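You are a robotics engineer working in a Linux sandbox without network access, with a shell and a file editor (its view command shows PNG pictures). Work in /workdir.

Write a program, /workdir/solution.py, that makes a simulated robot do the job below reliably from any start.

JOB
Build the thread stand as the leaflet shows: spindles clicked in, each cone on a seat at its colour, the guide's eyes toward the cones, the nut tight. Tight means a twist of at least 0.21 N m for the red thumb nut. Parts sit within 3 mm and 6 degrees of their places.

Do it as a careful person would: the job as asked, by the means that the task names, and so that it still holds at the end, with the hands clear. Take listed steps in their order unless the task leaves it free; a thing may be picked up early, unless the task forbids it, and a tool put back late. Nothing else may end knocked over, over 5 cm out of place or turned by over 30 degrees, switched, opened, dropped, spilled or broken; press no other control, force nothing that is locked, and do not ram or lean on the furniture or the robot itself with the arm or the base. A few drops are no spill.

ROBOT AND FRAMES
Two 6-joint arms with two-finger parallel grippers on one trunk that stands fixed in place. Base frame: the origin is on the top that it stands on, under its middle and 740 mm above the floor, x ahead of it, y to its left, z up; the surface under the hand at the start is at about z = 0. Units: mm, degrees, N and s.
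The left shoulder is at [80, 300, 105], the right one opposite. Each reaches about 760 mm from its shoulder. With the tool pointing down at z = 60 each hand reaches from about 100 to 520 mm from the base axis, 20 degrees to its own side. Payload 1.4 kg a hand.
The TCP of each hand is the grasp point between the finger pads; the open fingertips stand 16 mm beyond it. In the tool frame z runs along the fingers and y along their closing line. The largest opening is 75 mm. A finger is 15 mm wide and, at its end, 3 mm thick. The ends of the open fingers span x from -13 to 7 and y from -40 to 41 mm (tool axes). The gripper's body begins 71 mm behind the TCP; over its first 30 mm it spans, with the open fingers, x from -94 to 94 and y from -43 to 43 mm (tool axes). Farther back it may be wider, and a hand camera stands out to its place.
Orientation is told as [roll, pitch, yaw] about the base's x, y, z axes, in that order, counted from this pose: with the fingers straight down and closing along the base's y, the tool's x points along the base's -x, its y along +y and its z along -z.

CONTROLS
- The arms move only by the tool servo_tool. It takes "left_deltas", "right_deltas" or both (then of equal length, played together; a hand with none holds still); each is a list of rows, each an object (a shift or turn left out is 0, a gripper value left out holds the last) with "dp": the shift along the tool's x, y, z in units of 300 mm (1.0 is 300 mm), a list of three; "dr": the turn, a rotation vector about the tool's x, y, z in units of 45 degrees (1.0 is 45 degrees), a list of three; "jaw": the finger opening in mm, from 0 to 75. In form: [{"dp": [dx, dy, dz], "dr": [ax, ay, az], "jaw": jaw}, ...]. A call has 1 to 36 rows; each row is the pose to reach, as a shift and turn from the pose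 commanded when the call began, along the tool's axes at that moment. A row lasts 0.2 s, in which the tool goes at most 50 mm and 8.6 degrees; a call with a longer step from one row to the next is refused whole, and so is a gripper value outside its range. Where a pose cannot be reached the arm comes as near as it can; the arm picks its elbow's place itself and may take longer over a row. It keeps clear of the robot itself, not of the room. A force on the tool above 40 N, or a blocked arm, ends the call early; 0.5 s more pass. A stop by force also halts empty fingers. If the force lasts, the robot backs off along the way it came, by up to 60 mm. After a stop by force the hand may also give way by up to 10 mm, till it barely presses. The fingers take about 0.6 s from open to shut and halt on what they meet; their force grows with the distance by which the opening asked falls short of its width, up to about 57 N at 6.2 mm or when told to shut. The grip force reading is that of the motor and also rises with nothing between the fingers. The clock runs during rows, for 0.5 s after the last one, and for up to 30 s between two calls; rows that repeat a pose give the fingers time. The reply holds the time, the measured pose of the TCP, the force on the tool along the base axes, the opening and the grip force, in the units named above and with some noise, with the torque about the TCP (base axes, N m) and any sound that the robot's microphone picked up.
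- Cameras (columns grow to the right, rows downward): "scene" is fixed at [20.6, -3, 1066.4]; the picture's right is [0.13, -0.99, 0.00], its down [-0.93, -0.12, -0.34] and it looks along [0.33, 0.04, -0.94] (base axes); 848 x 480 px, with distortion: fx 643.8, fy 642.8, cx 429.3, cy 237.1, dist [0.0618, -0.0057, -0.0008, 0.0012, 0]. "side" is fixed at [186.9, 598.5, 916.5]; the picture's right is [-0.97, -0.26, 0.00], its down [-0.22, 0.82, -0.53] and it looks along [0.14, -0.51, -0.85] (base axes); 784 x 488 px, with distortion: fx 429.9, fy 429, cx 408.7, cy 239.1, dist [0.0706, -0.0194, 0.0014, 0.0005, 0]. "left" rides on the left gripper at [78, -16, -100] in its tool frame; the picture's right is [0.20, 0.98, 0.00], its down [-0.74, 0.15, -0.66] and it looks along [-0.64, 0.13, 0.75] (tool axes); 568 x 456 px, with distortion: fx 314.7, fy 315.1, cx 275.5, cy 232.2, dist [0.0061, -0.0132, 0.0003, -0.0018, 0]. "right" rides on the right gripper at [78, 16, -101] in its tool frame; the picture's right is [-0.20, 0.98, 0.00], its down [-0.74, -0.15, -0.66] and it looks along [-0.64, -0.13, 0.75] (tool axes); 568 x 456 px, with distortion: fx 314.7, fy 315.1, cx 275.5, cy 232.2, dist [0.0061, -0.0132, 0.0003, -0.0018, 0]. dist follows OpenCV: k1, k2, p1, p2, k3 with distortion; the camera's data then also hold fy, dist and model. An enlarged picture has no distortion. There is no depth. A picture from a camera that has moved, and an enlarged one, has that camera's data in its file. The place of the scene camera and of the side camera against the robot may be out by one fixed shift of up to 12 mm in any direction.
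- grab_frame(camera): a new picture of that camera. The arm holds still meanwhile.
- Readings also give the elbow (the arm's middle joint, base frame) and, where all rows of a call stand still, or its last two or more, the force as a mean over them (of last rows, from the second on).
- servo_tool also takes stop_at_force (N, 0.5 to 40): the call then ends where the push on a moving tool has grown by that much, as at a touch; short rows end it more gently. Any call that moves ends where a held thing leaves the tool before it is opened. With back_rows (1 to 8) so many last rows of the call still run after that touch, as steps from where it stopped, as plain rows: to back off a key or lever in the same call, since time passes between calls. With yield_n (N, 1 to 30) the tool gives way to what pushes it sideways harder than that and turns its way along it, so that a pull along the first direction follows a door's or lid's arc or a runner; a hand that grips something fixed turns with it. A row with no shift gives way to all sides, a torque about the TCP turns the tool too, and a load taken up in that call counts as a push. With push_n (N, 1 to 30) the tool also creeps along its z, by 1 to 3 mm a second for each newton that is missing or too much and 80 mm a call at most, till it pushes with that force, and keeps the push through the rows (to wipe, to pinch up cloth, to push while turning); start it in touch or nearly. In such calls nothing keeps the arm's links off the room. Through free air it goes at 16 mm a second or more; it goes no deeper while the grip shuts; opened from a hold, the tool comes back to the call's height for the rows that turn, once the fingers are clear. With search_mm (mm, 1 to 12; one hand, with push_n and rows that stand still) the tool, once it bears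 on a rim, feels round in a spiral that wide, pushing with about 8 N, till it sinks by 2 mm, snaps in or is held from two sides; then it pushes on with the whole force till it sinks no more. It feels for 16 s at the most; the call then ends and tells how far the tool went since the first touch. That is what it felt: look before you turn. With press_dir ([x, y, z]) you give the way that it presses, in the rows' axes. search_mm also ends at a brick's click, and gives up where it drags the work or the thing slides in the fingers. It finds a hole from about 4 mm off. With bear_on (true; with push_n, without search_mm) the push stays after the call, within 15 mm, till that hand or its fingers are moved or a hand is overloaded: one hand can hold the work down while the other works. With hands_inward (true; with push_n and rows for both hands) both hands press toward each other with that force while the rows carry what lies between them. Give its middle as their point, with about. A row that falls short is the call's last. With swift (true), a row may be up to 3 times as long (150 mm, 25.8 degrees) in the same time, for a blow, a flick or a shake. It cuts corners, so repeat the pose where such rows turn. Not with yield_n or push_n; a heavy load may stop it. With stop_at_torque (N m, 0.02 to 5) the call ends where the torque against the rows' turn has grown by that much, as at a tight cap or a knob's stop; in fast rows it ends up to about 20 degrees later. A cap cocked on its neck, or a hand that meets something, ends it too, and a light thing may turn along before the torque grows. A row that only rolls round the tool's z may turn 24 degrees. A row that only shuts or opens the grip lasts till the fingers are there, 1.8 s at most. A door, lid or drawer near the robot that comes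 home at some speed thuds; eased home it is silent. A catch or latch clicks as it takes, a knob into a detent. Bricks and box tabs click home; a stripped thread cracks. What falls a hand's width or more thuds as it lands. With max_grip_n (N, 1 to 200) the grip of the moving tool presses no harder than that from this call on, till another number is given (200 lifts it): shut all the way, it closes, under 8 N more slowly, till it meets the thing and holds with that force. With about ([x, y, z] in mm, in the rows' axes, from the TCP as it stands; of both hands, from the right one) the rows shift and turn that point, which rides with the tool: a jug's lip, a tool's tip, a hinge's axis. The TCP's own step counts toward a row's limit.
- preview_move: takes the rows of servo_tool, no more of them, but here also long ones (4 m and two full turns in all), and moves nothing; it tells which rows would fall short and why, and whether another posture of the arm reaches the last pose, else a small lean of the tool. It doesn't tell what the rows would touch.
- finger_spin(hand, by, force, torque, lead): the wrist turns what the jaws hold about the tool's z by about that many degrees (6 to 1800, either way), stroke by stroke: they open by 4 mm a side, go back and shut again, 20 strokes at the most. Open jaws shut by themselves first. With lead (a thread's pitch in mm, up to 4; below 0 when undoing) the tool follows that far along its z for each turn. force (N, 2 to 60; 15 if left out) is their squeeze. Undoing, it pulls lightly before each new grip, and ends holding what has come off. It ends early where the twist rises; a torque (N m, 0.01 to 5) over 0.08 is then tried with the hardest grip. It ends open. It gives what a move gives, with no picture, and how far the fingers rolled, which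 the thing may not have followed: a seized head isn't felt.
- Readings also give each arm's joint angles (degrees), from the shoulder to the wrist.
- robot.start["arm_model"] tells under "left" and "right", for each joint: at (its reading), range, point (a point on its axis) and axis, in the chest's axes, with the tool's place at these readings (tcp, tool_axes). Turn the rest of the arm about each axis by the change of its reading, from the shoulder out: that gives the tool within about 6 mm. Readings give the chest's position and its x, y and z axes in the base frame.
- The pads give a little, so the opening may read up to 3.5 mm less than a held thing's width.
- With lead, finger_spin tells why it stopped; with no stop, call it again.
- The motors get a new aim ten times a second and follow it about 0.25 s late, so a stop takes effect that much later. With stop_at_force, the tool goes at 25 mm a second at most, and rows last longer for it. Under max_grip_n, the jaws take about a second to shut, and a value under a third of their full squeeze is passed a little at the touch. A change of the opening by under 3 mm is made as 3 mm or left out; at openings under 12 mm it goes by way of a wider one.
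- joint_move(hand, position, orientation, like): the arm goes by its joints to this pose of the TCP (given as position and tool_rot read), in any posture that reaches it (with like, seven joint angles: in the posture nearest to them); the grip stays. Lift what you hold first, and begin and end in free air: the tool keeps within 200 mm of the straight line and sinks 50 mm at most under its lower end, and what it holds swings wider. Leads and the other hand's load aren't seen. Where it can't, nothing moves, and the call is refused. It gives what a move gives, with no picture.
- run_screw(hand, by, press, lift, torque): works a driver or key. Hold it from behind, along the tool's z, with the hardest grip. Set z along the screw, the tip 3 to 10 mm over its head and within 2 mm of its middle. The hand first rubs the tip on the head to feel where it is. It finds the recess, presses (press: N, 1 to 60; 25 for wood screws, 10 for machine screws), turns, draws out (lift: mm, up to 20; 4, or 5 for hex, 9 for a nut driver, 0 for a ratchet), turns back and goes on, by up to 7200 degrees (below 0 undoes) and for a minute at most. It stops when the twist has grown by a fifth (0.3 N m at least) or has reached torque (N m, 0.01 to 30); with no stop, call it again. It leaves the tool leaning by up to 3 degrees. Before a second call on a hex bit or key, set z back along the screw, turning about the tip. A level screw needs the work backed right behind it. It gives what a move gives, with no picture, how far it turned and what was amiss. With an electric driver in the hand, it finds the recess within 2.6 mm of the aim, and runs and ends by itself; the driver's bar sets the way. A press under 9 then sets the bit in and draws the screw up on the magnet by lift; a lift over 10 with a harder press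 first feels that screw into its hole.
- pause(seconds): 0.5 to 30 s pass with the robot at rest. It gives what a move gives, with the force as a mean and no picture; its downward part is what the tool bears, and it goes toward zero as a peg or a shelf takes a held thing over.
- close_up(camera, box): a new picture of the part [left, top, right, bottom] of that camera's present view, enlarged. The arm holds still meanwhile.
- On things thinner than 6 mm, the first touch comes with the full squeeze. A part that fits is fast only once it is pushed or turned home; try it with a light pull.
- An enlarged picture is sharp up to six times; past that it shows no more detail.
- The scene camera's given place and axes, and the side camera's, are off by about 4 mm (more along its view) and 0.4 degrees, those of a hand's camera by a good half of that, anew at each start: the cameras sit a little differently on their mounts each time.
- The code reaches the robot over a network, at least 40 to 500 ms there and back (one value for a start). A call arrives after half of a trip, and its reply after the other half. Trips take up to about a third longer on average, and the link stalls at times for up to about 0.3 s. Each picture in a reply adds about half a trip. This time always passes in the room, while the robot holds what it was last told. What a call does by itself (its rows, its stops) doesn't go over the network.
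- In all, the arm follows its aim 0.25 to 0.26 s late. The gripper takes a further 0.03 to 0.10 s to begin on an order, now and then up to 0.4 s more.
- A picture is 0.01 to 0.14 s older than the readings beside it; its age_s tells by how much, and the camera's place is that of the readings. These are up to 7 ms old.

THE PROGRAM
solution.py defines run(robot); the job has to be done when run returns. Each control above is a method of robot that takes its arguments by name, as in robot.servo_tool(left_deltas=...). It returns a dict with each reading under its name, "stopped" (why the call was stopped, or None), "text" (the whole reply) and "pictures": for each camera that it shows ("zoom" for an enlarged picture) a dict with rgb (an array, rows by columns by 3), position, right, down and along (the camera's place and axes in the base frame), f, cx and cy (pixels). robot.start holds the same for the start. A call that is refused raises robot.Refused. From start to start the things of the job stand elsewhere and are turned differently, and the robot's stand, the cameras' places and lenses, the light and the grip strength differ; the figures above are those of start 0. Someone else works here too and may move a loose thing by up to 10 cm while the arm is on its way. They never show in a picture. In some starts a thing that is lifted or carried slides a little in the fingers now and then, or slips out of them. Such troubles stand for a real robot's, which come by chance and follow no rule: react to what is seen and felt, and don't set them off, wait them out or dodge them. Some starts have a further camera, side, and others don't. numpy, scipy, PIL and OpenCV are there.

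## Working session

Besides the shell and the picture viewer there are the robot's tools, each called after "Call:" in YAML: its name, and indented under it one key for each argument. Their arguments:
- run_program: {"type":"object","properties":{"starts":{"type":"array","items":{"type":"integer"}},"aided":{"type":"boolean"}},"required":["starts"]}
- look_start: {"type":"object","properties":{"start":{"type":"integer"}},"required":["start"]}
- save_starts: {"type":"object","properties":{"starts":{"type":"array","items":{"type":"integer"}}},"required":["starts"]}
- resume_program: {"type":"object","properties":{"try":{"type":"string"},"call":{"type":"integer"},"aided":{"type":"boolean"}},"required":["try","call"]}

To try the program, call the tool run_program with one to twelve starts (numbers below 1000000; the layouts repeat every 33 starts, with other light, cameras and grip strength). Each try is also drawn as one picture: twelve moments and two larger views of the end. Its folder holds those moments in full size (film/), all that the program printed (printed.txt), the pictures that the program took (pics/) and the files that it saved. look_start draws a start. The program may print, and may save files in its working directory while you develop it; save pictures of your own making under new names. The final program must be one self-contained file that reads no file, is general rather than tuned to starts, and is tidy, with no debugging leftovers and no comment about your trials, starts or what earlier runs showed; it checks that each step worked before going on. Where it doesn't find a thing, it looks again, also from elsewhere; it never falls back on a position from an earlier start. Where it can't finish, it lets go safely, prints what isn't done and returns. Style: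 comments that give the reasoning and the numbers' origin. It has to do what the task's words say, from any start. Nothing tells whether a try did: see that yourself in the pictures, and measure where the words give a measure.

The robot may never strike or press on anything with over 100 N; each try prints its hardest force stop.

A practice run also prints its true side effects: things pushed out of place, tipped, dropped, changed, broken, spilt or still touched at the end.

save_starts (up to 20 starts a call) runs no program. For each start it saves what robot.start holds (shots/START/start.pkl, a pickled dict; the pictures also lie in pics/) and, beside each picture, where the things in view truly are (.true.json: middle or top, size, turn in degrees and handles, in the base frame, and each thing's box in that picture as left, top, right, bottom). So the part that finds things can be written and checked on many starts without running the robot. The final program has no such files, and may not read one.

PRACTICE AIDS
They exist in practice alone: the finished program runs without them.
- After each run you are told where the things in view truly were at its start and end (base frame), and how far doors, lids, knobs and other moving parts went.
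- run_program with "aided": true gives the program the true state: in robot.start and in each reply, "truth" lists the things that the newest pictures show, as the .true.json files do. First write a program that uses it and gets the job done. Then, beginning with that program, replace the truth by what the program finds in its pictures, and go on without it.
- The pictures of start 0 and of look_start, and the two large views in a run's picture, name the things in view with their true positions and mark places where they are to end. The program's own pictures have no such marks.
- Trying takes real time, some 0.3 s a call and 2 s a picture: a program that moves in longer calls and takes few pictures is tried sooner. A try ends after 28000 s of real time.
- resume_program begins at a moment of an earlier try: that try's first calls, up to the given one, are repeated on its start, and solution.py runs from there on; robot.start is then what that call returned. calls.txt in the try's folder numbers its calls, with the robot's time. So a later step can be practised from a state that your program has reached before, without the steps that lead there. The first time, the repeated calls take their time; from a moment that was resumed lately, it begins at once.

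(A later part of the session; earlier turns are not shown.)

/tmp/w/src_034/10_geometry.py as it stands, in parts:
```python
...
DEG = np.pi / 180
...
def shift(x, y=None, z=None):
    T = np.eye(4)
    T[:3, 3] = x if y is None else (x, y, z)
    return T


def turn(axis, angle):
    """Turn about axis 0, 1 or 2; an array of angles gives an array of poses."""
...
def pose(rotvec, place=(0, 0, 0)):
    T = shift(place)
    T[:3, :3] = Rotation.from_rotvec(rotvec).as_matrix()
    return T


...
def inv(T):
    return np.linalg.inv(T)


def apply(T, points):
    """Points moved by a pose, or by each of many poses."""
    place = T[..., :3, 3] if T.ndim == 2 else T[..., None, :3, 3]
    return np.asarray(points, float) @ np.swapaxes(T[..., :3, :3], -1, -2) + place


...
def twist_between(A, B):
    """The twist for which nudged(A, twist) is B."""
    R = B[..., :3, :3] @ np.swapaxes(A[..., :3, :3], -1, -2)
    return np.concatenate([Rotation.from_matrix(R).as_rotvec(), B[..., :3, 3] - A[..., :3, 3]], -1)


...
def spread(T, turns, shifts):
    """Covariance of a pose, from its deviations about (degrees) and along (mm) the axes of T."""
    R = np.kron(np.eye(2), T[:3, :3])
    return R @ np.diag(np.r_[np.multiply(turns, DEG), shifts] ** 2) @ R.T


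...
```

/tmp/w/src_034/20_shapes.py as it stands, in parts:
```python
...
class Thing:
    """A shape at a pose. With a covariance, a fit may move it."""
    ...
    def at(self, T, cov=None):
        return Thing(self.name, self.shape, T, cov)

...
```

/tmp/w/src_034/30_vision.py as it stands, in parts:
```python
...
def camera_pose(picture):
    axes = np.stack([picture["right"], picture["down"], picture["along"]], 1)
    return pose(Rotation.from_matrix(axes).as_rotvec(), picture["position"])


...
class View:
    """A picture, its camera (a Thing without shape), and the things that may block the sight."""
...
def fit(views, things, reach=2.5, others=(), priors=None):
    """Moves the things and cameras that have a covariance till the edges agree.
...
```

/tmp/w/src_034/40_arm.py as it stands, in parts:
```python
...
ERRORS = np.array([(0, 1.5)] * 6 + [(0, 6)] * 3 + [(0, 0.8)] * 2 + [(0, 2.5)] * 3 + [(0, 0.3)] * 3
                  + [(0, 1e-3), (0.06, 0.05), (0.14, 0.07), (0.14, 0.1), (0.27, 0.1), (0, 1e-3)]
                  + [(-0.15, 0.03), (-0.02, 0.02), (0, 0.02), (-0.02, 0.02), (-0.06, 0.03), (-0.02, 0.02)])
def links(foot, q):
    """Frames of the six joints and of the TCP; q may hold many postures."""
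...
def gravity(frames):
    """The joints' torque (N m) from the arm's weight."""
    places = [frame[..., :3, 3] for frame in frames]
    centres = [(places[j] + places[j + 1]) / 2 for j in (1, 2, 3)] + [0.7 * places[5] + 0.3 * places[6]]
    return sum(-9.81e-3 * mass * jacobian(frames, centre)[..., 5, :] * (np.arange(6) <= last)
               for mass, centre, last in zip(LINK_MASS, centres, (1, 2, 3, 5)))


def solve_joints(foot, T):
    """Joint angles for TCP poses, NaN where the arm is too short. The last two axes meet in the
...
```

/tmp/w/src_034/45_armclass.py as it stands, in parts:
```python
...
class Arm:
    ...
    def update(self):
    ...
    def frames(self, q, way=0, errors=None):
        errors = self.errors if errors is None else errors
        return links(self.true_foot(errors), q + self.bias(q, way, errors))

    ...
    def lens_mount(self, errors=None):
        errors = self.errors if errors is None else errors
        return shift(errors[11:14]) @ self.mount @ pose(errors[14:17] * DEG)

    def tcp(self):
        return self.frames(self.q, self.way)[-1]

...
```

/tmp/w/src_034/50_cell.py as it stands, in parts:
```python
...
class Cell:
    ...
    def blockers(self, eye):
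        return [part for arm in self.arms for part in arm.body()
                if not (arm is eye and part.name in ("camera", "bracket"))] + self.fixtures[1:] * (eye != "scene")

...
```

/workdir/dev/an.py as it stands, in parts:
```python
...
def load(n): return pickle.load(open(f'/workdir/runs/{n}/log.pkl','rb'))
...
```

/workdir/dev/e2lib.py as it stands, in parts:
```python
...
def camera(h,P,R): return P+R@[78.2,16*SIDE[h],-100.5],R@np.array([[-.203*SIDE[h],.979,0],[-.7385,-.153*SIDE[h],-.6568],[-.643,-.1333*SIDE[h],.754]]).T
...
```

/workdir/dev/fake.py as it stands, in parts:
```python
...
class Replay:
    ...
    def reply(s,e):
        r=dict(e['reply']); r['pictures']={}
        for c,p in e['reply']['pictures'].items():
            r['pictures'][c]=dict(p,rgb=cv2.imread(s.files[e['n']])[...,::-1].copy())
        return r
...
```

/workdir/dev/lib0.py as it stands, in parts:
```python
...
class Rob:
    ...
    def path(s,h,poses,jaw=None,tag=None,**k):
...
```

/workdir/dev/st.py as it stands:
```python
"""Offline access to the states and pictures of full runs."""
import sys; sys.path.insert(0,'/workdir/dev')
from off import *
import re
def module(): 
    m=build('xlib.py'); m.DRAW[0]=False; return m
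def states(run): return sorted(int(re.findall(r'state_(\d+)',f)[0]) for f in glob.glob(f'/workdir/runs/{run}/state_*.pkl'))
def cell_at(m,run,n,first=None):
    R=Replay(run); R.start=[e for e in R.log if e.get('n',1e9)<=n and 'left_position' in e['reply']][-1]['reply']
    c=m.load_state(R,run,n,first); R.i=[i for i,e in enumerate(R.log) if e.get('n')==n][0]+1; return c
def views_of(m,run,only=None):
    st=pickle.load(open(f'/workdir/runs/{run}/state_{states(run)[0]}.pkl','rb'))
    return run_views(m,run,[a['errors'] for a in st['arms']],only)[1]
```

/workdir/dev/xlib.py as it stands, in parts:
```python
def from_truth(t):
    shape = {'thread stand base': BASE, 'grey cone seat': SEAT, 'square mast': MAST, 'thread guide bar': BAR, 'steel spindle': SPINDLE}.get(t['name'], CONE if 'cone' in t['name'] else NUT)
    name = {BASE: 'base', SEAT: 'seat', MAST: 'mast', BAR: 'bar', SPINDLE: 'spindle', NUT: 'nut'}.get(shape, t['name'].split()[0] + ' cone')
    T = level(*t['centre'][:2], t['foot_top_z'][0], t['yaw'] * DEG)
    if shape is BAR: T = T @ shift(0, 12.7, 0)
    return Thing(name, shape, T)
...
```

```bash
cd /workdir; cat > /tmp/w/a7.py <<'EOF'
import sys; sys.path.insert(0,'/workdir/dev')
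from st import *
m=module()
np.set_printoptions(precision=1,suppress=True,linewidth=200)
c=cell_at(m,'034_start55',90); a=c.arms[1]
qs=[(-18.6,37.4,39.7,76.9,1.1,-4.9),(-18.5,37.9,40.4,76.6,1.4,-5),(-18.4,38,38.8,77,1.5,-5),(-45.2,36.4,41.1,79,1.8,-5),(-45.2,19.1,51.6,82.5,1.6,-5),(-13.1,33.8,46.9,78.9,-6,-58.4),(-19,40,37.2,75.7,1.5,-4.9),(-0.6,41.7,34.6,74,16.7,103.8)]
for g in ((0,0,0),(9,3,0),(18,6,0)):
    print(g)
    for q in qs: print('  ',np.array(q),m.solve_joints(a.foot,m.shift(g)@a.frames(np.array(q)*m.DEG)[-1])/m.DEG)
c=cell_at(m,'034_start50',states('034_start50')[0]); a=c.arms[1]; print(a.errors[:11], c.things[0].T[:3,3],[t.T[:3,3] for t in c.things if t.name=='mast'])
for q in [(-13.8,37.2,42.3,83.3,1.6,0),(-19.1,40.9,39.9,82.5,0.9,-5)]: print('  ',np.array(q),m.solve_joints(a.foot,a.frames(np.array(q)*m.DEG)[-1])/m.DEG)
import json
for run in ['034_start55','034_start75','034_start54','034_start45','034_start50','034_start113','033_start39','033_start90','033_start80','033_start42']:
    s=int(run.split('start')[1])%33; f=(glob.glob(f'/workdir/shots/{s}/*scene*.true.json')+glob.glob(f'/workdir/shots/{s}/pics/*scene*.true.json'))[0]
    d=json.load(open(f)); d=d if isinstance(d,list) else d.get('things',d); T={t['name']:np.array(t['centre']) for t in d}
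    c=cell_at(m,run,states(run)[0]); mast=[t for t in c.things if t.name=='mast'][0]
    print(run,'gauge err base',(c.things[0].T[:2,3]-T['thread stand base'][:2]),'mast',mast.T[:2,3]-T.get('square mast',np.zeros(3))[:2],'L',c.arms[0].errors[:9],'R',c.arms[1].errors[:9])
EOF
python3 /tmp/w/a7.py
```

```text
(0, 0, 0)
   [-18.6  37.4  39.7  76.9   1.1  -4.9] [-20.4  44.7  30.3  86.9  -1.4  -4.3]
   [-18.5  37.9  40.4  76.6   1.4  -5. ] [-20.3  45.   31.4  86.5  -1.1  -4.4]
   [-18.4  38.   38.8  77.    1.5  -5. ] [-20.2  45.7  28.7  87.4  -1.   -4.4]
   [-45.2  36.4  41.1  79.    1.8  -5. ] [-46.4  42.3  35.1  87.4  -0.8  -3.8]
   [-45.2  19.1  51.6  82.5   1.6  -5. ] [-46.5  23.   49.3  88.8  -1.   -3.8]
   [-13.1  33.8  46.9  78.9  -6.  -58.4] [-15.   39.4  40.9  87.2  -8.4 -58. ]
   [-19.   40.   37.2  75.7   1.5  -4.9] [-20.7  48.6  25.1  87.2  -1.   -4.2]
   [ -0.6  41.7  34.6  74.   16.7 103.8] [ -2.7   nan   nan   nan  14.4 104. ]
(9, 3, 0)
   [-18.6  37.4  39.7  76.9   1.1  -4.9] [-19.6   nan   nan   nan  -1.1  -3.6]
   [-18.5  37.9  40.4  76.6   1.4  -5. ] [-19.5  53.1  15.9  93.9  -0.9  -3.7]
   [-18.4  38.   38.8  77.    1.5  -5. ] [-19.4   nan   nan   nan  -0.7  -3.7]
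   [-45.2  36.4  41.1  79.    1.8  -5. ] [-45.3  44.7  30.8  89.4  -0.5  -2.7]
   [-45.2  19.1  51.6  82.5   1.6  -5. ] [-45.1  24.3  47.4  89.4  -0.5  -2.6]
   [-13.1  33.8  46.9  78.9  -6.  -58.4] [-14.3  43.2  34.1  90.   -8.3 -57.3]
   [-19.   40.   37.2  75.7   1.5  -4.9] [-20.    nan   nan   nan  -0.7  -3.6]
   [ -0.6  41.7  34.6  74.   16.7 103.8] [ -2.3   nan   nan   nan  14.5 104.4]
(18, 6, 0)
   [-18.6  37.4  39.7  76.9   1.1  -4.9] [-18.9   nan   nan   nan  -0.9  -2.9]
   [-18.5  37.9  40.4  76.6   1.4  -5. ] [-18.8   nan   nan   nan  -0.6  -3. ]
   [-18.4  38.   38.8  77.    1.5  -5. ] [-18.7   nan   nan   nan  -0.5  -3. ]
   [-45.2  36.4  41.1  79.    1.8  -5. ] [-44.2  48.   24.5  92.3  -0.2  -1.7]
   [-45.2  19.1  51.6  82.5   1.6  -5. ] [-43.8  25.8  45.1  90.2  -0.1  -1.3]
   [-13.1  33.8  46.9  78.9  -6.  -58.4] [-13.7  49.   23.4  94.9  -8.2 -56.7]
   [-19.   40.   37.2  75.7   1.5  -4.9] [-19.3   nan   nan   nan  -0.5  -2.9]
   [ -0.6  41.7  34.6  74.   16.7 103.8] [ -1.9   nan   nan   nan  14.7 104.8]
[-1.1  0.2  0.1  3.4 -1.5  0.4  2.7 -1.  -5.2 -0.1 -1.1] [ 347.2 -214.7    0. ] [array([ 468.1, -620.3,    7. ])]
   [-13.8  37.2  42.3  83.3   1.6   0. ] [-15.1  36.5  45.   85.2  -0.2   0.2]
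   [-19.1  40.9  39.9  82.5   0.9  -5. ] [-20.4  40.3  42.6  84.4  -1.   -4.8]
034_start55 gauge err base [-13.6  -1.7] mast [-17.8  -6.3] L [-1.   0.6 -1.3 -0.6  0.4  1.4 -6.3  1.5 -3.4] R [-1.7 -0.4  1.9  4.3 -1.7  0.5 14.5 -1.6  1.4]
034_start75 gauge err base [9.1 5.8] mast [19.4  5.4] L [ 1.6  0.6 -0.4  1.1  1.8  2.   6.7  2.5 -1.2] R [-0.  -1.  -0.  -4.9 -1.9  3.9 -8.2 -2.5  2.6]
034_start54 gauge err base [0.1 5.1] mast [9.2 6.8] L [ 1.   0.2 -0.6  2.5  0.3  3.4  7.8  0.1 -3.4] R [ 1.  -0.2 -0.4 -3.3 -0.1  0.9 -3.1  1.2  2.9]
034_start45 gauge err base [-2.7 -4. ] mast [-5.6 -8.1] L [-0.7  0.2 -0.7 -2.2  0.2  0.7 -4.8  0.9  0.3] R [-0.9  0.5 -0.5  1.6 -0.4 -1.   5.1  0.3 -3.1]
034_start50 gauge err base [-14.8  -2.7] mast [-16.9  -5.3] L [-0.8  0.3 -0.8  1.5 -0.5  2.1 -2.5  0.1 -2. ] R [-1.1  0.2  0.1  3.4 -1.5  0.4  2.7 -1.  -5.2]
034_start113 gauge err base [ 1.  -2.8] mast [ 0.3 -5.1] L [-0.3  0.7 -1.3 -1.8  0.7  1.2 -3.8  1.2 -1.8] R [-0.4  0.2 -0.4  0.7  0.5 -3.4  5.2  2.7 -1.4]
033_start39 gauge err base [-5.6  3. ] mast [1.8 3.1] L [ 1.2  0.3  0.1  2.7  1.4 -1.5  4.5  2.3 -0.9] R [ 0.2  0.8 -0.8 -1.  -2.  -0.9 -6.5 -3.2 -0.9]
033_start90 gauge err base [ 2.2 -1.5] mast [ 2.3 -4.6] L [ 0.  -0.1 -0.7 -0.8 -0.1 -1.  -1.5 -0.4 -1.1] R [-0.4  0.5 -0.6 -1.8 -0.5 -1.3 -2.1 -0.  -0.1]
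033_start80 gauge err base [ 0.4 -6.5] mast [-1.4 -6.3] L [-0.7  0.9 -1.2 -2.5  0.6  1.1 -3.6  1.2  3.2] R [-0.5  0.1 -0.2  0.7  0.5 -3.   5.5  0.1 -2.1]
033_start42 gauge err base [8.3 5.2] mast [14.6  8.3] L [ 1.7  0.6 -0.1  0.5  1.8  1.8  5.9  2.4  1.8] R [ 0.  -0.3 -1.3 -3.6 -1.9  4.1 -8.  -2.1 -3.8]
```

```bash
cd /workdir; cat > /tmp/w/b1.py <<'EOF'
import sys; sys.path.insert(0,'/workdir/dev')
from st import *
import json
m=module()
def truth(s):
    out=[]
    for f in glob.glob(f'/workdir/shots/{s%33}/**/*.true.json',recursive=True):
        d=json.load(open(f)); d=d if isinstance(d,list) else d.get('things',d)
        for t in d:
            if not any(t['name']==u['name'] and np.allclose(t['centre'],u['centre'],atol=2) for u in out): out.append(t)
    return out
for run in sys.argv[1:]:
    s=int(run.split('start')[1]); tr=truth(s); n0=states(run)[0]; c=cell_at(m,run,n0)
    pairs=[]
    for t in c.things:
        key={'base':'thread stand base','seat':'grey cone seat'}.get(t.name,t.name.replace(' cone',' thread cone'))
        cand=[u for u in tr if u['name']==key and np.linalg.norm(u['centre'][:2]-t.T[:2,3])<35]
        if cand: pairs.append((t,np.array(cand[0]['centre'][:2])))
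    A=np.array([t.T[:2,3] for t,_ in pairs]); B=np.array([b for _,b in pairs]); a,b=A-A.mean(0),B-B.mean(0)
    ang=np.arctan2((a[:,0]*b[:,1]-a[:,1]*b[:,0]).sum(),(a*b).sum()); G=m.shift(*B.mean(0),0)@m.turn(2,ang)@m.shift(*-A.mean(0),0)
    res=np.linalg.norm(m.apply(G,np.c_[A,0*A[:,0]])[:,:2]-B,axis=1)
    for t in c.things: t.T=G@t.T
    for t,b in pairs: t.T[:2,3]=b; t.T[2,3]=0; t.cov=None
    known=[t for t,_ in pairs]; rest=[t for t in c.things if t not in known]
    st=pickle.load(open(f'/workdir/runs/{run}/state_{n0}.pkl','rb'))
    R=Replay(run); cc=m.Cell(R); rows=[]; views=[]
    for a_,s_ in zip(cc.arms,st['arms']): a_.errors=s_['errors']
    for e in R.log:
        if 'refused' in e: continue
        if e['n']>n0: break
        if 'left_position' in e['reply']: cc.reply=e['reply']; [a_.update() for a_ in cc.arms]
        if e['reply']['pictures'] and e['args']['camera'] in('left','right'):
            arm=cc.arms[e['args']['camera']=='right']; p=list(R.reply(e)['pictures'].values())[0]
            v=m.View(p,m.Thing(arm.name,None,G@arm.tcp()@arm.lens_mount()),[t.at(G@t.T) for t in cc.blockers(arm)])
            views.append(v); rows.append(dict(n=e['n'],arm=arm.name,q=arm.q.copy(),way=arm.way.copy(),mount=arm.mount,foot=arm.foot,cam=m.camera_pose(p),model=v.camera.T.copy(),has='left_position' in e['reply']))
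    base=c.things[0]
    for reach in (8,4,2.5):
        for v in views: v.camera.cov=m.spread(v.camera.T,[1.5]*3,[12]*3)
        base.cov=m.spread(base.T,(.01,.01,.5),(.3,.3,.01)); m.fit(views,known,reach,rest)
    base.cov=None
    for v,r in zip(views,rows):
        v.camera.cov=m.spread(v.camera.T,[3]*3,[20]*3); m.fit([v],known,2,rest); r['true']=v.camera.T; r['post']=v.camera.posterior; r['seen']=sum(t.seen for t in known); r['sup']=r['seen']/max(sum(t.seen/max(t.support,1e-3) for t in known),1)
    pickle.dump(dict(rows=rows,errors=[s_['errors'] for s_ in st['arms']],G=G),open(f'/tmp/w/cams_{run}.pkl','wb'))
    print(run,len(pairs),'gauge',G[:2,3].round(1),round(ang/m.DEG,2),'res',res.round(1),'sup',np.round([r['sup'] for r in rows],1).min(),rows[0]['has'],rows[0]['foot'][:3,3],rows[-1]['foot'][:3,3],flush=True)
EOF
(python3 /tmp/w/b1.py 034_start55 034_start75 034_start54 034_start45 033_start42 > /tmp/w/b1a.txt 2>&1 &  python3 /tmp/w/b1.py 034_start50 034_start113 033_start39 033_start90 033_start80 > /tmp/w/b1b.txt 2>&1; wait); cut -c1-220 /tmp/w/b1a.txt /tmp/w/b1b.txt
```

```text
034_start55 11 gauge [ 9.2 -3.3] 1.18 res [0.2 0.4 0.1 0.3 0.5 0.8 0.3 0.4 0.6 0.1 0.9] sup 0.0 False [ 60. 300.   0.] [  60. -300.    0.]
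034_start75 11 gauge [-5.8  0.8] -1.02 res [0.4 1.1 0.6 0.1 0.7 0.5 0.3 0.5 0.3 0.2 0.7] sup 0.0 False [ 60. 300.   0.] [  60. -300.    0.]
034_start54 11 gauge [-0.  -1.3] -0.85 res [0.5 0.7 0.3 0.4 0.3 0.4 0.8 0.3 0.3 1.1 0.3] sup 0.8 False [ 60. 300.   0.] [  60. -300.    0.]
034_start45 11 gauge [0.8 1.1] 0.57 res [0.3 0.6 0.4 0.7 0.3 0.2 0.3 0.4 0.9 1.1 2.5] sup 0.0 False [ 60. 300.   0.] [  60. -300.    0.]
033_start42 11 gauge [-5.4  0.8] -0.93 res [0.3 0.9 0.4 0.2 0.5 0.6 0.2 0.3 0.6 0.7 0.4] sup 0.0 False [ 60. 300.   0.] [  60. -300.    0.]
034_start50 11 gauge [12.9 -1.4] 0.66 res [0.6 0.3 0.3 0.6 0.2 0.5 0.5 0.7 0.2 0.1 0.2] sup 0.7 False [ 60. 300.   0.] [  60. -300.    0.]
034_start113 11 gauge [-2.6  0.8] 0.32 res [0.5 0.7 0.4 0.3 0.3 0.5 0.5 0.3 0.3 0.3 0.2] sup 0.0 False [ 60. 300.   0.] [  60. -300.    0.]
033_start39 11 gauge [6.8 1.6] -0.76 res [0.2 0.4 0.4 0.4 0.8 0.6 0.1 0.3 0.1 0.5 0.3] sup 0.9 False [ 60. 300.   0.] [  60. -300.    0.]
033_start90 11 gauge [-2.8  0.7] 0.11 res [0.4 1.3 0.3 0.4 0.3 0.7 1.  0.4 0.4 0.6 0.4] sup 0.8 False [ 60. 300.   0.] [  60. -300.    0.]
033_start80 11 gauge [-3.1  2.5] 0.59 res [0.5 1.  0.8 0.3 0.4 0.6 0.2 0.5 0.5 0.2 0.5] sup 0.0 False [ 60. 300.   0.] [  60. -300.    0.]
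```

```bash
cd /workdir; cat > /tmp/w/b2.py <<'EOF'
import sys; sys.path.insert(0,'/workdir/dev')
from st import *
from scipy.optimize import least_squares
m=module(); DEG=m.DEG
np.set_printoptions(precision=1,suppress=True,linewidth=220)
def model(kind,e,foot,mount,q,way):
    lens=m.shift(e[11:14])@mount@m.pose(e[14:17]*DEG)
    bias=lambda q:(e[:6]+e[17:23]*m.gravity(m.links(foot,q))+e[23:29]*way)*DEG
    F=foot@m.pose((*e[9:11]*DEG,0),e[6:9])
    if kind=='A': return m.links(F,q+bias(q))[-1]@lens
    if kind=='B':
        p=m.solve_joints(foot,m.links(F,q)[-1]); p=np.where(np.isfinite(p),p,q); return m.links(foot,p+bias(p))[-1]@lens
    if kind=='C':
        p=m.solve_joints(foot,m.links(F,q)[-1]); p=np.where(np.isfinite(p),p,q); return m.links(F,q+bias(p))[-1]@lens
tot={}
for f in sorted(glob.glob('/tmp/w/cams_*.pkl')):
    D=pickle.load(open(f,'rb'))
    for name in('left','right'):
        rows=[r for r in D['rows'] if r['arm']==name and r['sup']>0.8 and r['seen']>150]; foot,mount=rows[0]['foot'],rows[0]['mount']
        true=np.array([r['true'] for r in rows]); way=np.array([r['way'] for r in rows])
        W=np.array([np.linalg.cholesky(np.linalg.inv(r['post']+m.spread(r['true'],[.08]*3,[.4]*3))).T for r in rows])
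        line=f'{f[12:-4]} {name} {len(rows)}'
        for kind,src in(('A','read'),('A','pic'),('B','pic')):
            q=np.array([r['q'] if src=='read' else m.solve_joints(foot,r['cam']@m.inv(mount)) for r in rows])
            sd=m.ERRORS[:,1].copy(); sd[6:9]=12; sd[:6]=2
            def res(x): return np.r_[np.einsum('nij,nj->ni',W,m.twist_between(true,model(kind,m.ERRORS[:,0]+sd*x,foot,mount,q,way))).ravel(),x]
            s=least_squares(res,np.zeros(29),loss='soft_l1',f_scale=3); e=m.ERRORS[:,0]+sd*s.x
            tot[kind+src]=tot.get(kind+src,0)+s.cost; line+=f' | {kind}{src} {s.cost:.0f}'+(f' {e[:11]}' if src=='pic' else '')
        print(line)
print(tot)
EOF
python3 /tmp/w/b2.py
```

```text
033_start39 left 16 | Aread 60 | Apic 57 [ 0.4  0.2  0.6  2.6  1.3 -1.8 15.4  3.3 -0.8 -0.  -0.9] | Bpic 47 [ 0.4  0.3  0.6  2.8  1.2 -1.8 16.2  3.4 -1.1  0.  -1.1]
033_start39 right 16 | Aread 38 | Apic 37 [-0.5  0.7 -1.3 -0.5 -2.  -0.9 -2.9 -1.9 -2.3 -0.1 -1. ] | Bpic 40 [-0.5  0.7 -1.2 -0.6 -1.9 -0.9 -2.6 -1.6 -2.3 -0.  -1. ]
033_start42 left 13 | Aread 29 | Apic 27 [ 0.7  0.7  0.3  0.7  1.8  1.8  6.6  1.1 -0.4  0.  -1.3] | Bpic 26 [ 0.7  0.7  0.3  0.7  1.8  1.8  6.6  1.1 -0.4  0.  -1.3]
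033_start42 right 18 | Aread 52 | Apic 48 [ -0.7  -0.4  -0.7  -4.3  -1.9   4.2 -17.6  -3.7   0.1  -0.2  -0.3] | Bpic 64 [ -0.6  -0.4  -0.7  -3.9  -1.8   4.3 -14.9  -2.8  -1.4  -0.   -0.6]
033_start80 left 14 | Aread 79 | Apic 75 [-0.1  0.6 -0.8 -2.   0.6  1.1 -7.8  2.4 -0.7  0.2 -0.9] | Bpic 75 [-0.2  0.6 -0.8 -1.9  0.6  1.1 -6.9  2.7 -1.2  0.3 -1. ]
033_start80 right 18 | Aread 26 | Apic 21 [ 0.   0.4 -0.6  1.   0.5 -3.   4.2  2.5 -1.5 -0.1 -0.8] | Bpic 21 [ 0.   0.3 -0.5  1.   0.5 -3.   4.3  2.6 -1.5 -0.1 -0.8]
033_start90 left 14 | Aread 55 | Apic 55 [-0.1  0.  -0.4 -0.8 -0.2 -1.3 -3.4  1.2 -1.6  0.3 -0.7] | Bpic 55 [-0.1  0.  -0.4 -0.8 -0.2 -1.3 -3.2  1.2 -1.6  0.3 -0.7]
033_start90 right 16 | Aread 35 | Apic 32 [-0.1  0.6 -0.2 -1.8 -0.5 -1.2 -2.8  1.2  0.   0.  -1.3] | Bpic 34 [-0.1  0.5 -0.2 -1.8 -0.4 -1.2 -2.4  1.5  0.1  0.1 -1.4]
034_start113 left 15 | Aread 54 | Apic 54 [-0.1  0.5 -0.6 -2.   0.6  1.2 -6.9  3.7 -0.1  0.4 -1. ] | Bpic 58 [-0.1  0.4 -0.6 -2.   0.7  1.2 -6.1  3.8 -0.3  0.4 -1.1]
034_start113 right 16 | Aread 45 | Apic 42 [-0.   0.1 -0.7  0.9  0.5 -3.3  5.9  3.3 -2.6  0.  -0.9] | Bpic 41 [-0.   0.2 -0.8  0.9  0.5 -3.3  5.9  3.4 -2.6  0.  -0.9]
034_start45 left 24 | Aread 109 | Apic 98 [-0.1  0.2 -0.9 -2.2  0.1  0.8 -7.4  1.6  0.4  0.2 -1. ] | Bpic 109 [-0.1  0.2 -0.9 -2.1  0.1  0.8 -6.8  1.8  0.1  0.2 -1.1]
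034_start45 right 32 | Aread 72 | Apic 66 [-0.2  0.6 -0.7  1.7 -0.3 -1.   8.7  2.1 -2.3  0.1 -1.3] | Bpic 70 [-0.2  0.6 -0.7  1.7 -0.3 -1.   8.8  2.1 -2.1  0.1 -1.3]
034_start50 left 14 | Aread 53 | Apic 50 [-0.1  0.2 -0.2  1.4 -0.6  2.1  6.8 -1.2 -1.6  0.  -0.7] | Bpic 65 [-0.   0.2 -0.4  1.2 -0.5  2.1  6.4 -0.8 -0.5  0.1 -0.7]
034_start50 right 16 | Aread 46 | Apic 43 [-0.4  0.4 -1.   3.6 -1.4  0.4 18.4 -1.5 -4.8 -0.  -1.2] | Bpic 30 [-0.4  0.4 -0.9  3.8 -1.4  0.4 19.7 -1.8 -4.9 -0.1 -1.4]
034_start54 left 16 | Aread 64 | Apic 62 [ 0.3  0.3 -1.2  2.9  0.3  3.5 12.  -3.1 -4.3  0.1 -1. ] | Bpic 58 [ 0.3  0.4 -1.4  3.1  0.3  3.5 12.9 -3.5 -5.1  0.  -1.1]
034_start54 right 16 | Aread 91 | Apic 92 [ 0.3  0.2 -1.1 -2.3  0.2  1.  -6.8 -1.2  0.6  0.3 -1.1] | Bpic 121 [ 0.4  0.3 -1.3 -2.2  0.4  1.  -5.7 -0.8  0.5  0.4 -1.2]
034_start55 left 12 | Aread 33 | Apic 32 [ 0.2 -0.  -1.2 -0.9  0.4  1.6 -4.6 -1.1 -1.4  0.3 -0.8] | Bpic 32 [ 0.2 -0.  -1.2 -0.9  0.4  1.6 -4.5 -1.  -1.5  0.3 -0.8]
034_start55 right 17 | Aread 184 | Apic 184 [-0.3  0.3 -0.5  6.9 -1.4  0.6 29.2 -1.6 -8.1  0.7 -0.9] | Bpic 191 [ -0.3   0.4  -1.5   7.8  -1.3   0.6  33.5  -2.5 -10.    0.5  -1.6]
034_start75 left 13 | Aread 51 | Apic 49 [ 0.5  0.5 -0.4  1.   1.7  2.   7.1  1.5 -1.4  0.1 -1.3] | Bpic 47 [ 0.5  0.5 -0.4  1.   1.7  2.   7.   1.5 -1.3  0.1 -1.2]
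034_start75 right 17 | Aread 129 | Apic 108 [ -0.7  -0.5  -1.2  -3.9  -1.8   4.3 -17.7  -3.   -1.5  -0.1  -0.4] | Bpic 151 [ -0.7  -0.3  -2.   -3.2  -1.8   4.2 -14.8  -2.   -4.2   0.   -0.8]
{'Aread': np.float64(1304.259774651352), 'Apic': np.float64(1231.5665323175726), 'Bpic': np.float64(1335.3422998494134)}
```

```bash
cd /workdir; cat > /tmp/w/b3.py <<'EOF'
exec(open('/tmp/w/b2.py').read().split('tot={}')[0])
qs=np.array([(-18.6,37.4,39.7,76.9,1.1,-4.9),(-18.5,37.9,40.4,76.6,1.4,-5),(-18.4,38,38.8,77,1.5,-5),(-45.2,36.4,41.1,79,1.8,-5),(-45.2,19.1,51.6,82.5,1.6,-5),(-13.1,33.8,46.9,78.9,-6,-58.4),(-19,40,37.2,75.7,1.5,-4.9),(-0.6,41.7,34.6,74,16.7,103.8)])*DEG
foot=m.shift(60,-300,0)
for s in ((33.5,-2.5,-10),(25,-2,-10),(18,-2,-5),(12,0,0)): print(s,m.solve_joints(foot,m.shift(s)@m.links(foot,qs)[-1])[:,3]/DEG)
for run,name in(('034_start55','right'),('034_start75','right')):
    D=pickle.load(open(f'/tmp/w/cams_{run}.pkl','rb'))
    rows=[r for r in D['rows'] if r['arm']==name and r['sup']>0.8 and r['seen']>150]; foot,mount=rows[0]['foot'],rows[0]['mount']
    true=np.array([r['true'] for r in rows]); way=np.array([r['way'] for r in rows])
    W=np.array([np.linalg.cholesky(np.linalg.inv(r['post']+m.spread(r['true'],[.08]*3,[.4]*3))).T for r in rows])
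    q=np.array([m.solve_joints(foot,r['cam']@m.inv(mount)) for r in rows]); sd=m.ERRORS[:,1].copy(); sd[6:9]=12; sd[:6]=2; out=[]
    for kind in 'AB':
        def res(x): return np.r_[np.einsum('nij,nj->ni',W,m.twist_between(true,model(kind,m.ERRORS[:,0]+sd*x,foot,mount,q,way))).ravel(),x]
        s=least_squares(res,np.zeros(29),loss='cauchy',f_scale=3); e=m.ERRORS[:,0]+sd*s.x; t=m.twist_between(true,model(kind,e,foot,mount,q,way)); t[:,:3]/=DEG
        out.append((np.linalg.norm(s.fun[:-29].reshape(-1,6),axis=1),t)); print(kind,round(s.cost),e[:14],(e[17:23]*100).round())
    for k,r in enumerate(rows): print(r['n'],(q[k]/DEG).round(),round(out[0][0][k],1),round(out[1][0][k],1),out[1][1][k])
EOF
python3 /tmp/w/b3.py
```

```text
(33.5, -2.5, -10) [ nan  nan  nan 87.6 82.9 87.8  nan  nan]
(25, -2, -10) [85.4 84.6  nan 82.  81.7 82.6  nan  nan]
(18, -2, -5) [82.7 82.2 83.5 82.1 82.7 82.1  nan  nan]
(12, 0, 0) [81.7 81.3 82.2 82.  83.7 82.1 82.   nan]
A 130 [-0.3  0.3 -0.5  6.9 -1.4  0.6 29.3 -1.6 -8.1  0.7 -0.9  0.9 -0.3  0.2] [-0.  5. 11.  4. 46. -0.]
B 115 [-0.3  0.4 -1.   7.7 -1.3  0.6 33.8 -2.4 -9.3  0.5 -1.6  1.  -0.3  0.9] [ 0.  8. 15. 17. 26.  0.]
22 [  5. -19. 105.  78. -15.  46.] 2.3 2.0 [-0.  -0.   0.  -0.6  0.6  0.3]
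25 [  61.  -50.  125.   80.   25. -104.] 18.9 28.7 [-0.   2.1 -0.2  2.4  1.7 -6.9]
27 [ 55.  -8. 103.  82.  24. -55.] 2.7 4.9 [-0.1 -0.2  0.4  0.1  0.4 -0. ]
29 [  5. -30. 107.  79.  -7. -93.] 2.0 1.1 [ 0.  -0.   0.  -0.5 -0.1 -0. ]
46 [ 58. -28. 118.  77.  26.  93.] 5.7 3.2 [ 0.2  0.1 -0.   0.4  0.4 -0.3]
48 [ 11. -18. 112.  73.   2. 107.] 2.1 3.2 [-0.1 -0.1  0.  -0.3  0.4  1.1]
50 [41. -2. 91. 81. 15. 90.] 1.1 1.4 [-0.  -0.1  0.1 -0.1 -0.3 -0.2]
52 [26. -3. 96. 80.  1. 31.] 2.1 2.8 [-0.1  0.2 -0.   0.5  0.4  0.8]
55 [ 98. -22. 124.  78.  38. -68.] 10.0 6.8 [ 0.2  0.2  0.1  2.5 -0.1 -1.2]
74 [ 9. -3. 91. 82. 14. 18.] 2.6 2.1 [-0.1  0.  -0.  -0.6  0.2  0.4]
77 [-68.   6.  91.  79. -49.  97.] 3.1 2.2 [ 0.   0.1 -0.   0.6 -0.7 -0.5]
79 [-54. -32. 105.  81. -23.  65.] 5.5 3.8 [-0.1 -0.2  0.  -1.7 -0.2 -0.9]
81 [-11. -29. 119.  55. -40. 109.] 3.9 2.3 [ 0.2  0.   0.1  0.3 -0.7 -0.1]
83 [-36. -10.  98.  81.   5.  70.] 1.8 1.6 [-0.1 -0.  -0.  -0.4 -0.4  0. ]
85 [ 27.   3.  84.  82. -15.  76.] 2.4 1.2 [-0.   0.1  0.   0.2 -0.1 -0.1]
87 [ 32.  -8.  96.  83. -21.  67.] 1.3 2.0 [ 0.1 -0.   0.  -0.3 -0.1  0.7]
89 [-47. -30. 111.  68. -17.  48.] 4.9 2.2 [ 0.1 -0.3 -0.  -1.1 -0.8 -0.2]
A 92 [ -0.7  -0.5  -1.1  -4.   -1.8   4.3 -17.8  -2.8  -1.1  -0.1  -0.4  -3.9  -0.5   2.3] [-0. 10. 14.  6. 79. -0.]
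B 119 [ -0.7  -0.3  -2.   -3.3  -1.8   4.2 -15.2  -2.2  -4.2  -0.   -0.8  -3.8  -0.7   2.3] [-0. 10. 20. 11. 49. -0.]
22 [ -2.   0.  92.  82. -37.   4.] 1.8 2.4 [ 0.2  0.1  0.1  0.5 -0.4  0.7]
25 [  81.  -37.  127.   67.   41. -107.] 6.5 8.3 [ 0.1  0.5 -0.3  0.6 -0.6 -2. ]
29 [ 48. -52. 125.  68.  21. 108.] 6.8 13.5 [-0.3  1.  -0.5  0.7  4.  -2.2]
31 [-39. -46. 133.  63. -42.  87.] 5.4 7.5 [ 0.   0.5  0.1  0.8 -1.6 -1.7]
49 [ 31. -11. 106.  75.  10. -65.] 1.3 1.8 [-0.1 -0.   0.   0.3  0.6  0.6]
51 [59.  8. 87. 77. 36. 68.] 2.7 3.4 [-0.1  0.1 -0.1  0.8  0.8 -0.7]
53 [ -1.  -3. 101.  81. -19. 103.] 1.1 2.6 [ 0.1  0.1 -0.   0.6  0.   0.8]
55 [ 28. -13. 101.  72.   3.  34.] 1.6 1.6 [0.1 0.1 0.  0.1 0.2 0.5]
57 [  3. -25. 122.  52. -32.  39.] 1.0 1.8 [ 0.1  0.1  0.   0.7 -0.2  0.6]
76 [ 14. -34. 114.  74.  41. -90.] 2.6 2.6 [ 0.  -0.2  0.  -1.4 -0.   0.5]
78 [   6.   -5.  101.   81.   55. -107.] 1.5 2.6 [-0.1 -0.   0.   0.3  0.3  1. ]
80 [  12.  -50.  129.   72.   24. -108.] 3.7 3.1 [-0.1  0.3 -0.1  1.1  0.5  0.7]
82 [ 38. -27. 115.  71.  11. -97.] 2.0 2.0 [ 0.2 -0.   0.  -0.3 -0.4 -0.1]
84 [-31. -23. 122.  70.  39. -60.] 3.8 2.3 [ 0.2 -0.1  0.  -0.6 -1.   0.7]
86 [ 31. -30. 112.  75. -19.  68.] 4.8 5.1 [ 0.1 -0.2 -0.  -2.   0.3 -0.5]
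88 [ -5. -61. 131.  72. -26. 106.] 3.8 4.8 [-0.3  0.1  0.1  0.1 -1.1 -0.7]
90 [-72. -32. 125.  77. -21.  99.] 3.2 2.6 [ 0.1  0.1  0.2  0.6  0.1 -0. ]
```

```bash
cd /workdir; cat > /tmp/w/b4.py <<'EOF'
exec(open('/tmp/w/b2.py').read().split('tot={}')[0])
def frames(phi,e,foot,q,way):
    bias=lambda q:(e[:6]+e[17:23]*m.gravity(m.links(foot,q))+e[23:29]*way)*DEG
    p=m.solve_joints(foot,m.shift(phi*e[6:9])@m.links(foot,q)[-1]); p=np.where(np.isfinite(p),p,q)
    return m.links(foot@m.pose((*e[9:11]*DEG,0),(1-phi)*e[6:9]),p+bias(p))[-1]
tot={}; fits={}
for f in sorted(glob.glob('/tmp/w/cams_*.pkl')):
    D=pickle.load(open(f,'rb')); run=f[12:-4]; start=pickle.load(open(f'/workdir/runs/{run}/log.pkl','rb'))['start']
    for name in('left','right'):
        rows=[r for r in D['rows'] if r['arm']==name and r['sup']>0.8 and r['seen']>150]; foot,mount=rows[0]['foot'],rows[0]['mount']
        true=np.array([r['true'] for r in rows]); way=np.array([r['way'] for r in rows])
        W=np.array([np.linalg.cholesky(np.linalg.inv(r['post']+m.spread(r['true'],[.08]*3,[.4]*3))).T for r in rows])
        q=np.array([m.solve_joints(foot,r['cam']@m.inv(mount)) for r in rows]); sd=m.ERRORS[:,1].copy(); sd[6:9]=15; sd[:6]=2.5
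        for phi in (-0.5,0,0.5,1):
            def res(x):
                e=m.ERRORS[:,0]+sd*x
                return np.r_[np.einsum('nij,nj->ni',W,m.twist_between(true,frames(phi,e,foot,q,way)@m.shift(e[11:14])@mount@m.pose(e[14:17]*DEG))).ravel(),x]
            s=least_squares(res,np.zeros(29),loss='cauchy',f_scale=3); tot[phi]=tot.get(phi,0)+s.cost
            fits[run,name,phi]=(m.ERRORS[:,0]+sd*s.x,foot,np.array(start[name+'_position']))
print(tot); pickle.dump(fits,open('/tmp/w/fits.pkl','wb'))
for phi in (0,0.5):
    F=[(k,v) for k,v in fits.items() if k[2]==phi]; E=np.array([v[0] for k,v in F])
    print('mean',E.mean(0).round(2).tolist()); print('sd',E.std(0).round(2).tolist())
    for name,place in [('start',None),*[(p,p) for p in ((300,0,130),(400,0,130),(350,0,50),(350,0,0),(350,-100,100),(350,100,100),(450,0,50))]]:
        errs=[]
        for k,(e,foot,p0) in F:
            P=p0 if place is None else np.array([place[0],foot[1,3]+np.sign(foot[1,3])*place[1],place[2]]); T=m.shift(P)@m.TOOL_DOWN
            errs.append(frames(phi,e,foot,m.solve_joints(foot,T),0)[:3,3]-P)
        print(phi,name,'mean',np.mean(errs,0),'sd',np.std(errs,0))
EOF
python3 /tmp/w/b4.py
```

```text
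{-0.5: np.float64(1167.947694028634), 0: np.float64(1059.4590739558143), 0.5: np.float64(1026.3164298568636), 1: np.float64(1132.0558666682145)}
mean [-0.05, 0.31, -0.65, 0.11, -0.1, 0.6, 1.85, 0.27, -1.71, 0.1, -0.95, -0.05, 0.0, -0.55, 0.08, -0.02, -0.01, -0.0, 0.05, 0.13, 0.14, 0.51, -0.0, -0.14, -0.02, -0.01, -0.01, -0.07, -0.02]
sd [0.37, 0.34, 0.49, 2.68, 1.11, 2.12, 11.54, 2.26, 2.06, 0.21, 0.28, 1.92, 1.29, 2.04, 0.14, 0.07, 0.09, 0.0, 0.03, 0.06, 0.06, 0.2, 0.0, 0.02, 0.01, 0.01, 0.01, 0.02, 0.01]
0 start mean [ 0.3  0.8 -0.8] sd [3.4 7.2 2.1]
0 (300, 0, 130) mean [-0.3  0.5  0.4] sd [0.8 1.1 0.7]
0 (400, 0, 130) mean [-0.2  0.5  0.1] sd [0.8 0.7 1.1]
0 (350, 0, 50) mean [0.3 0.6 0.4] sd [1.  0.8 0.8]
0 (350, 0, 0) mean [0.8 0.7 0.5] sd [1.2 0.8 0.9]
0 (350, -100, 100) mean [-0.3  0.6  0.1] sd [0.6 3.7 0.8]
0 (350, 100, 100) mean [ 0.1  0.5 -0. ] sd [0.8 3.3 1.2]
0 (450, 0, 50) mean [-0.   0.6 -0.3] sd [0.8 0.8 1.5]
mean [-0.05, 0.33, -0.67, 0.17, -0.09, 0.6, 2.3, 0.28, -1.83, 0.11, -1.02, -0.04, 0.0, -0.47, 0.08, -0.02, -0.01, -0.0, 0.05, 0.13, 0.15, 0.49, -0.0, -0.14, -0.02, -0.01, -0.02, -0.07, -0.02]
sd [0.36, 0.34, 0.57, 2.74, 1.11, 2.12, 11.82, 2.29, 2.49, 0.19, 0.27, 1.92, 1.29, 2.08, 0.14, 0.07, 0.09, 0.0, 0.03, 0.05, 0.06, 0.19, 0.0, 0.02, 0.01, 0.01, 0.01, 0.01, 0.01]
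0.5 start mean [ 0.4  0.8 -0.6] sd [3.4 7.1 2. ]
0.5 (300, 0, 130) mean [-0.1  0.5  0.6] sd [0.8 1.1 0.7]
0.5 (400, 0, 130) mean [-0.1  0.5  0.3] sd [0.7 0.8 1.1]
0.5 (350, 0, 50) mean [0.5 0.7 0.6] sd [1.1 0.8 0.8]
0.5 (350, 0, 0) mean [1.1 0.7 0.7] sd [1.4 0.8 0.8]
0.5 (350, -100, 100) mean [-0.1  0.6  0.3] sd [0.6 3.8 0.8]
0.5 (350, 100, 100) mean [0.3 0.5 0.2] sd [0.9 3.2 1.1]
0.5 (450, 0, 50) mean [ 0.2  0.6 -0. ] sd [0.8 0.8 1.5]
```

```bash
cd /workdir; cat > /tmp/w/b5.py <<'EOF'
exec(open('/tmp/w/b2.py').read().split('tot={}')[0])
def frames(v,e,foot,q,way):
    phi,k,kind=v
    bias=lambda q:(e[:6]+e[17:23]*m.gravity(m.links(foot,q))+e[23:29]*way)*DEG
    T0=m.links(foot,q)[-1]
    p=m.solve_joints(foot,m.shift(phi*e[6:9])@T0); p=np.where(np.isfinite(p),p,q)
    T=m.links(foot@m.pose((*e[9:11]*DEG,0),(1-phi)*e[6:9]),p+bias(p))[-1]
    T[...,:3,3]=T0[...,:3,3]+k*(T[...,:3,3]-T0[...,:3,3])
    if kind=='tool': T=m.links(foot@m.pose((*e[9:11]*DEG,0),(1-phi)*e[6:9]),(lambda p:p+bias(p))(m.solve_joints(foot,m.shift(phi*e[6:9])@T0@m.shift(e[29:32]))))[-1]@m.shift(-e[29:32])
    return T
tot={}; E={}
V=[(0,1,''),(0.35,1,''),(0,.85,''),(0,1.15,''),(1,.85,''),(1,.7,''),(0,1,'tool'),(1,1,'tool')]
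for f in sorted(glob.glob('/tmp/w/cams_*.pkl')):
    D=pickle.load(open(f,'rb')); run=f[12:-4]
    for name in('left','right'):
        rows=[r for r in D['rows'] if r['arm']==name and r['sup']>0.8 and r['seen']>150]; foot,mount=rows[0]['foot'],rows[0]['mount']
        true=np.array([r['true'] for r in rows]); way=np.array([r['way'] for r in rows])
        W=np.array([np.linalg.cholesky(np.linalg.inv(r['post']+m.spread(r['true'],[.08]*3,[.4]*3))).T for r in rows])
        q=np.array([m.solve_joints(foot,r['cam']@m.inv(mount)) for r in rows]); sd=np.r_[m.ERRORS[:,1],15,15,15]; sd[6:9]=15; sd[:6]=2.5; mu=np.r_[m.ERRORS[:,0],0,0,0]; mu[21]=.5; sd[21]=.2
        for v in V:
            def res(x):
                e=mu+sd*x
                return np.nan_to_num(np.r_[np.einsum('nij,nj->ni',W,m.twist_between(true,np.nan_to_num(frames(v,e,foot,q,way))@m.shift(e[11:14])@mount@m.pose(e[14:17]*DEG))).ravel(),x])
            try: s=least_squares(res,np.zeros(32),loss='cauchy',f_scale=3)
            except Exception as x: print(run,name,v,x); continue
            tot.setdefault(v,[]).append(round(s.cost)); E.setdefault(v,[]).append(mu+sd*s.x)
for v in V: print(v,sum(tot[v]),tot[v])
for v in V[-2:]: print(np.array(E[v])[:,[3,6,29,30,31]].T)
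EOF
python3 /tmp/w/b5.py
```

```text
033_start90 left (0, 1, 'tool') Non-positive determinant (left-handed or null coordinate frame) in rotation matrix 7: [[0. 0. 0.]
 [0. 0. 0.]
 [0. 0. 0.]].
033_start90 left (1, 1, 'tool') Non-positive determinant (left-handed or null coordinate frame) in rotation matrix 7: [[0. 0. 0.]
 [0. 0. 0.]
 [0. 0. 0.]].
034_start50 left (1, 1, 'tool') Non-positive determinant (left-handed or null coordinate frame) in rotation matrix 2: [[0. 0. 0.]
 [0. 0. 0.]
 [0. 0. 0.]].
(0, 1, '') 991 [50, 30, 22, 42, 60, 15, 47, 27, 46, 36, 82, 53, 44, 36, 51, 70, 28, 125, 42, 85]
(0.35, 1, '') 966 [47, 30, 22, 40, 61, 15, 47, 27, 47, 36, 83, 53, 45, 28, 50, 73, 28, 111, 41, 82]
(0, 0.85, '') 1075 [61, 38, 30, 51, 63, 17, 47, 28, 49, 37, 88, 60, 44, 44, 53, 71, 27, 134, 40, 93]
(0, 1.15, '') 1080 [60, 35, 26, 51, 60, 16, 48, 30, 48, 36, 83, 55, 49, 41, 58, 73, 31, 136, 53, 91]
(1, 0.85, '') 1199 [58, 39, 29, 63, 67, 17, 47, 28, 52, 37, 92, 64, 59, 41, 59, 82, 27, 191, 37, 110]
(1, 0.7, '') 1518 [88, 60, 50, 93, 74, 22, 50, 33, 60, 39, 105, 81, 67, 66, 74, 89, 27, 250, 51, 139]
(0, 1, 'tool') 915 [46, 30, 22, 42, 59, 15, 27, 44, 34, 81, 51, 44, 31, 48, 66, 28, 124, 41, 82]
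(1, 1, 'tool') 896 [49, 31, 21, 47, 61, 15, 27, 45, 34, 83, 53, 29, 52, 68, 28, 127, 39, 87]
[[  2.7  -0.6   0.7  -4.2  -2.    1.   -1.7  -2.1   1.1  -2.2   1.8   1.4   3.8   3.2  -2.3  -0.9   7.1   1.   -3.9]
 [ 15.4  -2.8   7.  -17.5  -7.8   4.4  -2.7  -7.    6.1  -7.3   8.8   6.8  18.9  12.3  -6.6  -4.7  29.6   7.  -17.5]
 [ -5.2   1.7  -0.8  -0.1   6.2  -2.4   0.6   5.9  -3.5   0.1  -3.5   0.5  -3.   -3.6  -1.8   0.9  -1.7   0.1  -0.6]
 [ -0.7   0.3   0.1   1.3   0.2   0.1   3.1  -4.5  -1.7  -4.1  -0.6  -3.4   1.8  -4.1   8.    0.8  -0.6  -2.3  -1. ]
 [  0.2  -1.1  -0.5  -2.    1.    9.6  -6.8   3.7  16.8   3.6   9.1  -1.4   6.8   7.    3.1  -2.8   1.6  -4.2  -2.7]]
[[  2.8  -0.5   0.8  -4.   -2.1   1.   -1.7  -2.1   1.1  -2.2   1.8   4.    3.4  -2.3  -0.9   7.6   1.1  -3.8]
 [ 16.5  -2.7   7.  -15.4  -7.7   4.5  -2.6  -6.7   6.2  -7.    9.   20.8  13.6  -6.2  -4.7  34.4   7.2 -15.4]
 [ -1.3   1.8  -0.9   0.1   8.3  -1.7   1.6   7.2  -4.5   1.4  -5.7   3.2  -3.6  -0.2  -0.    0.5  -1.6  -3.9]
 [  1.5   0.1   0.6  -0.7   0.5   0.5   3.3  -4.1  -1.1  -3.9  -1.1  -0.3  -4.2  10.5   0.6  -3.3  -1.4  -3.5]
 [  2.4   1.5  -0.4   0.9   6.5   8.5  -5.9   9.3  14.    7.8   1.   -1.5   4.6   9.4  -3.8 -22.5  -1.9   9. ]]
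```

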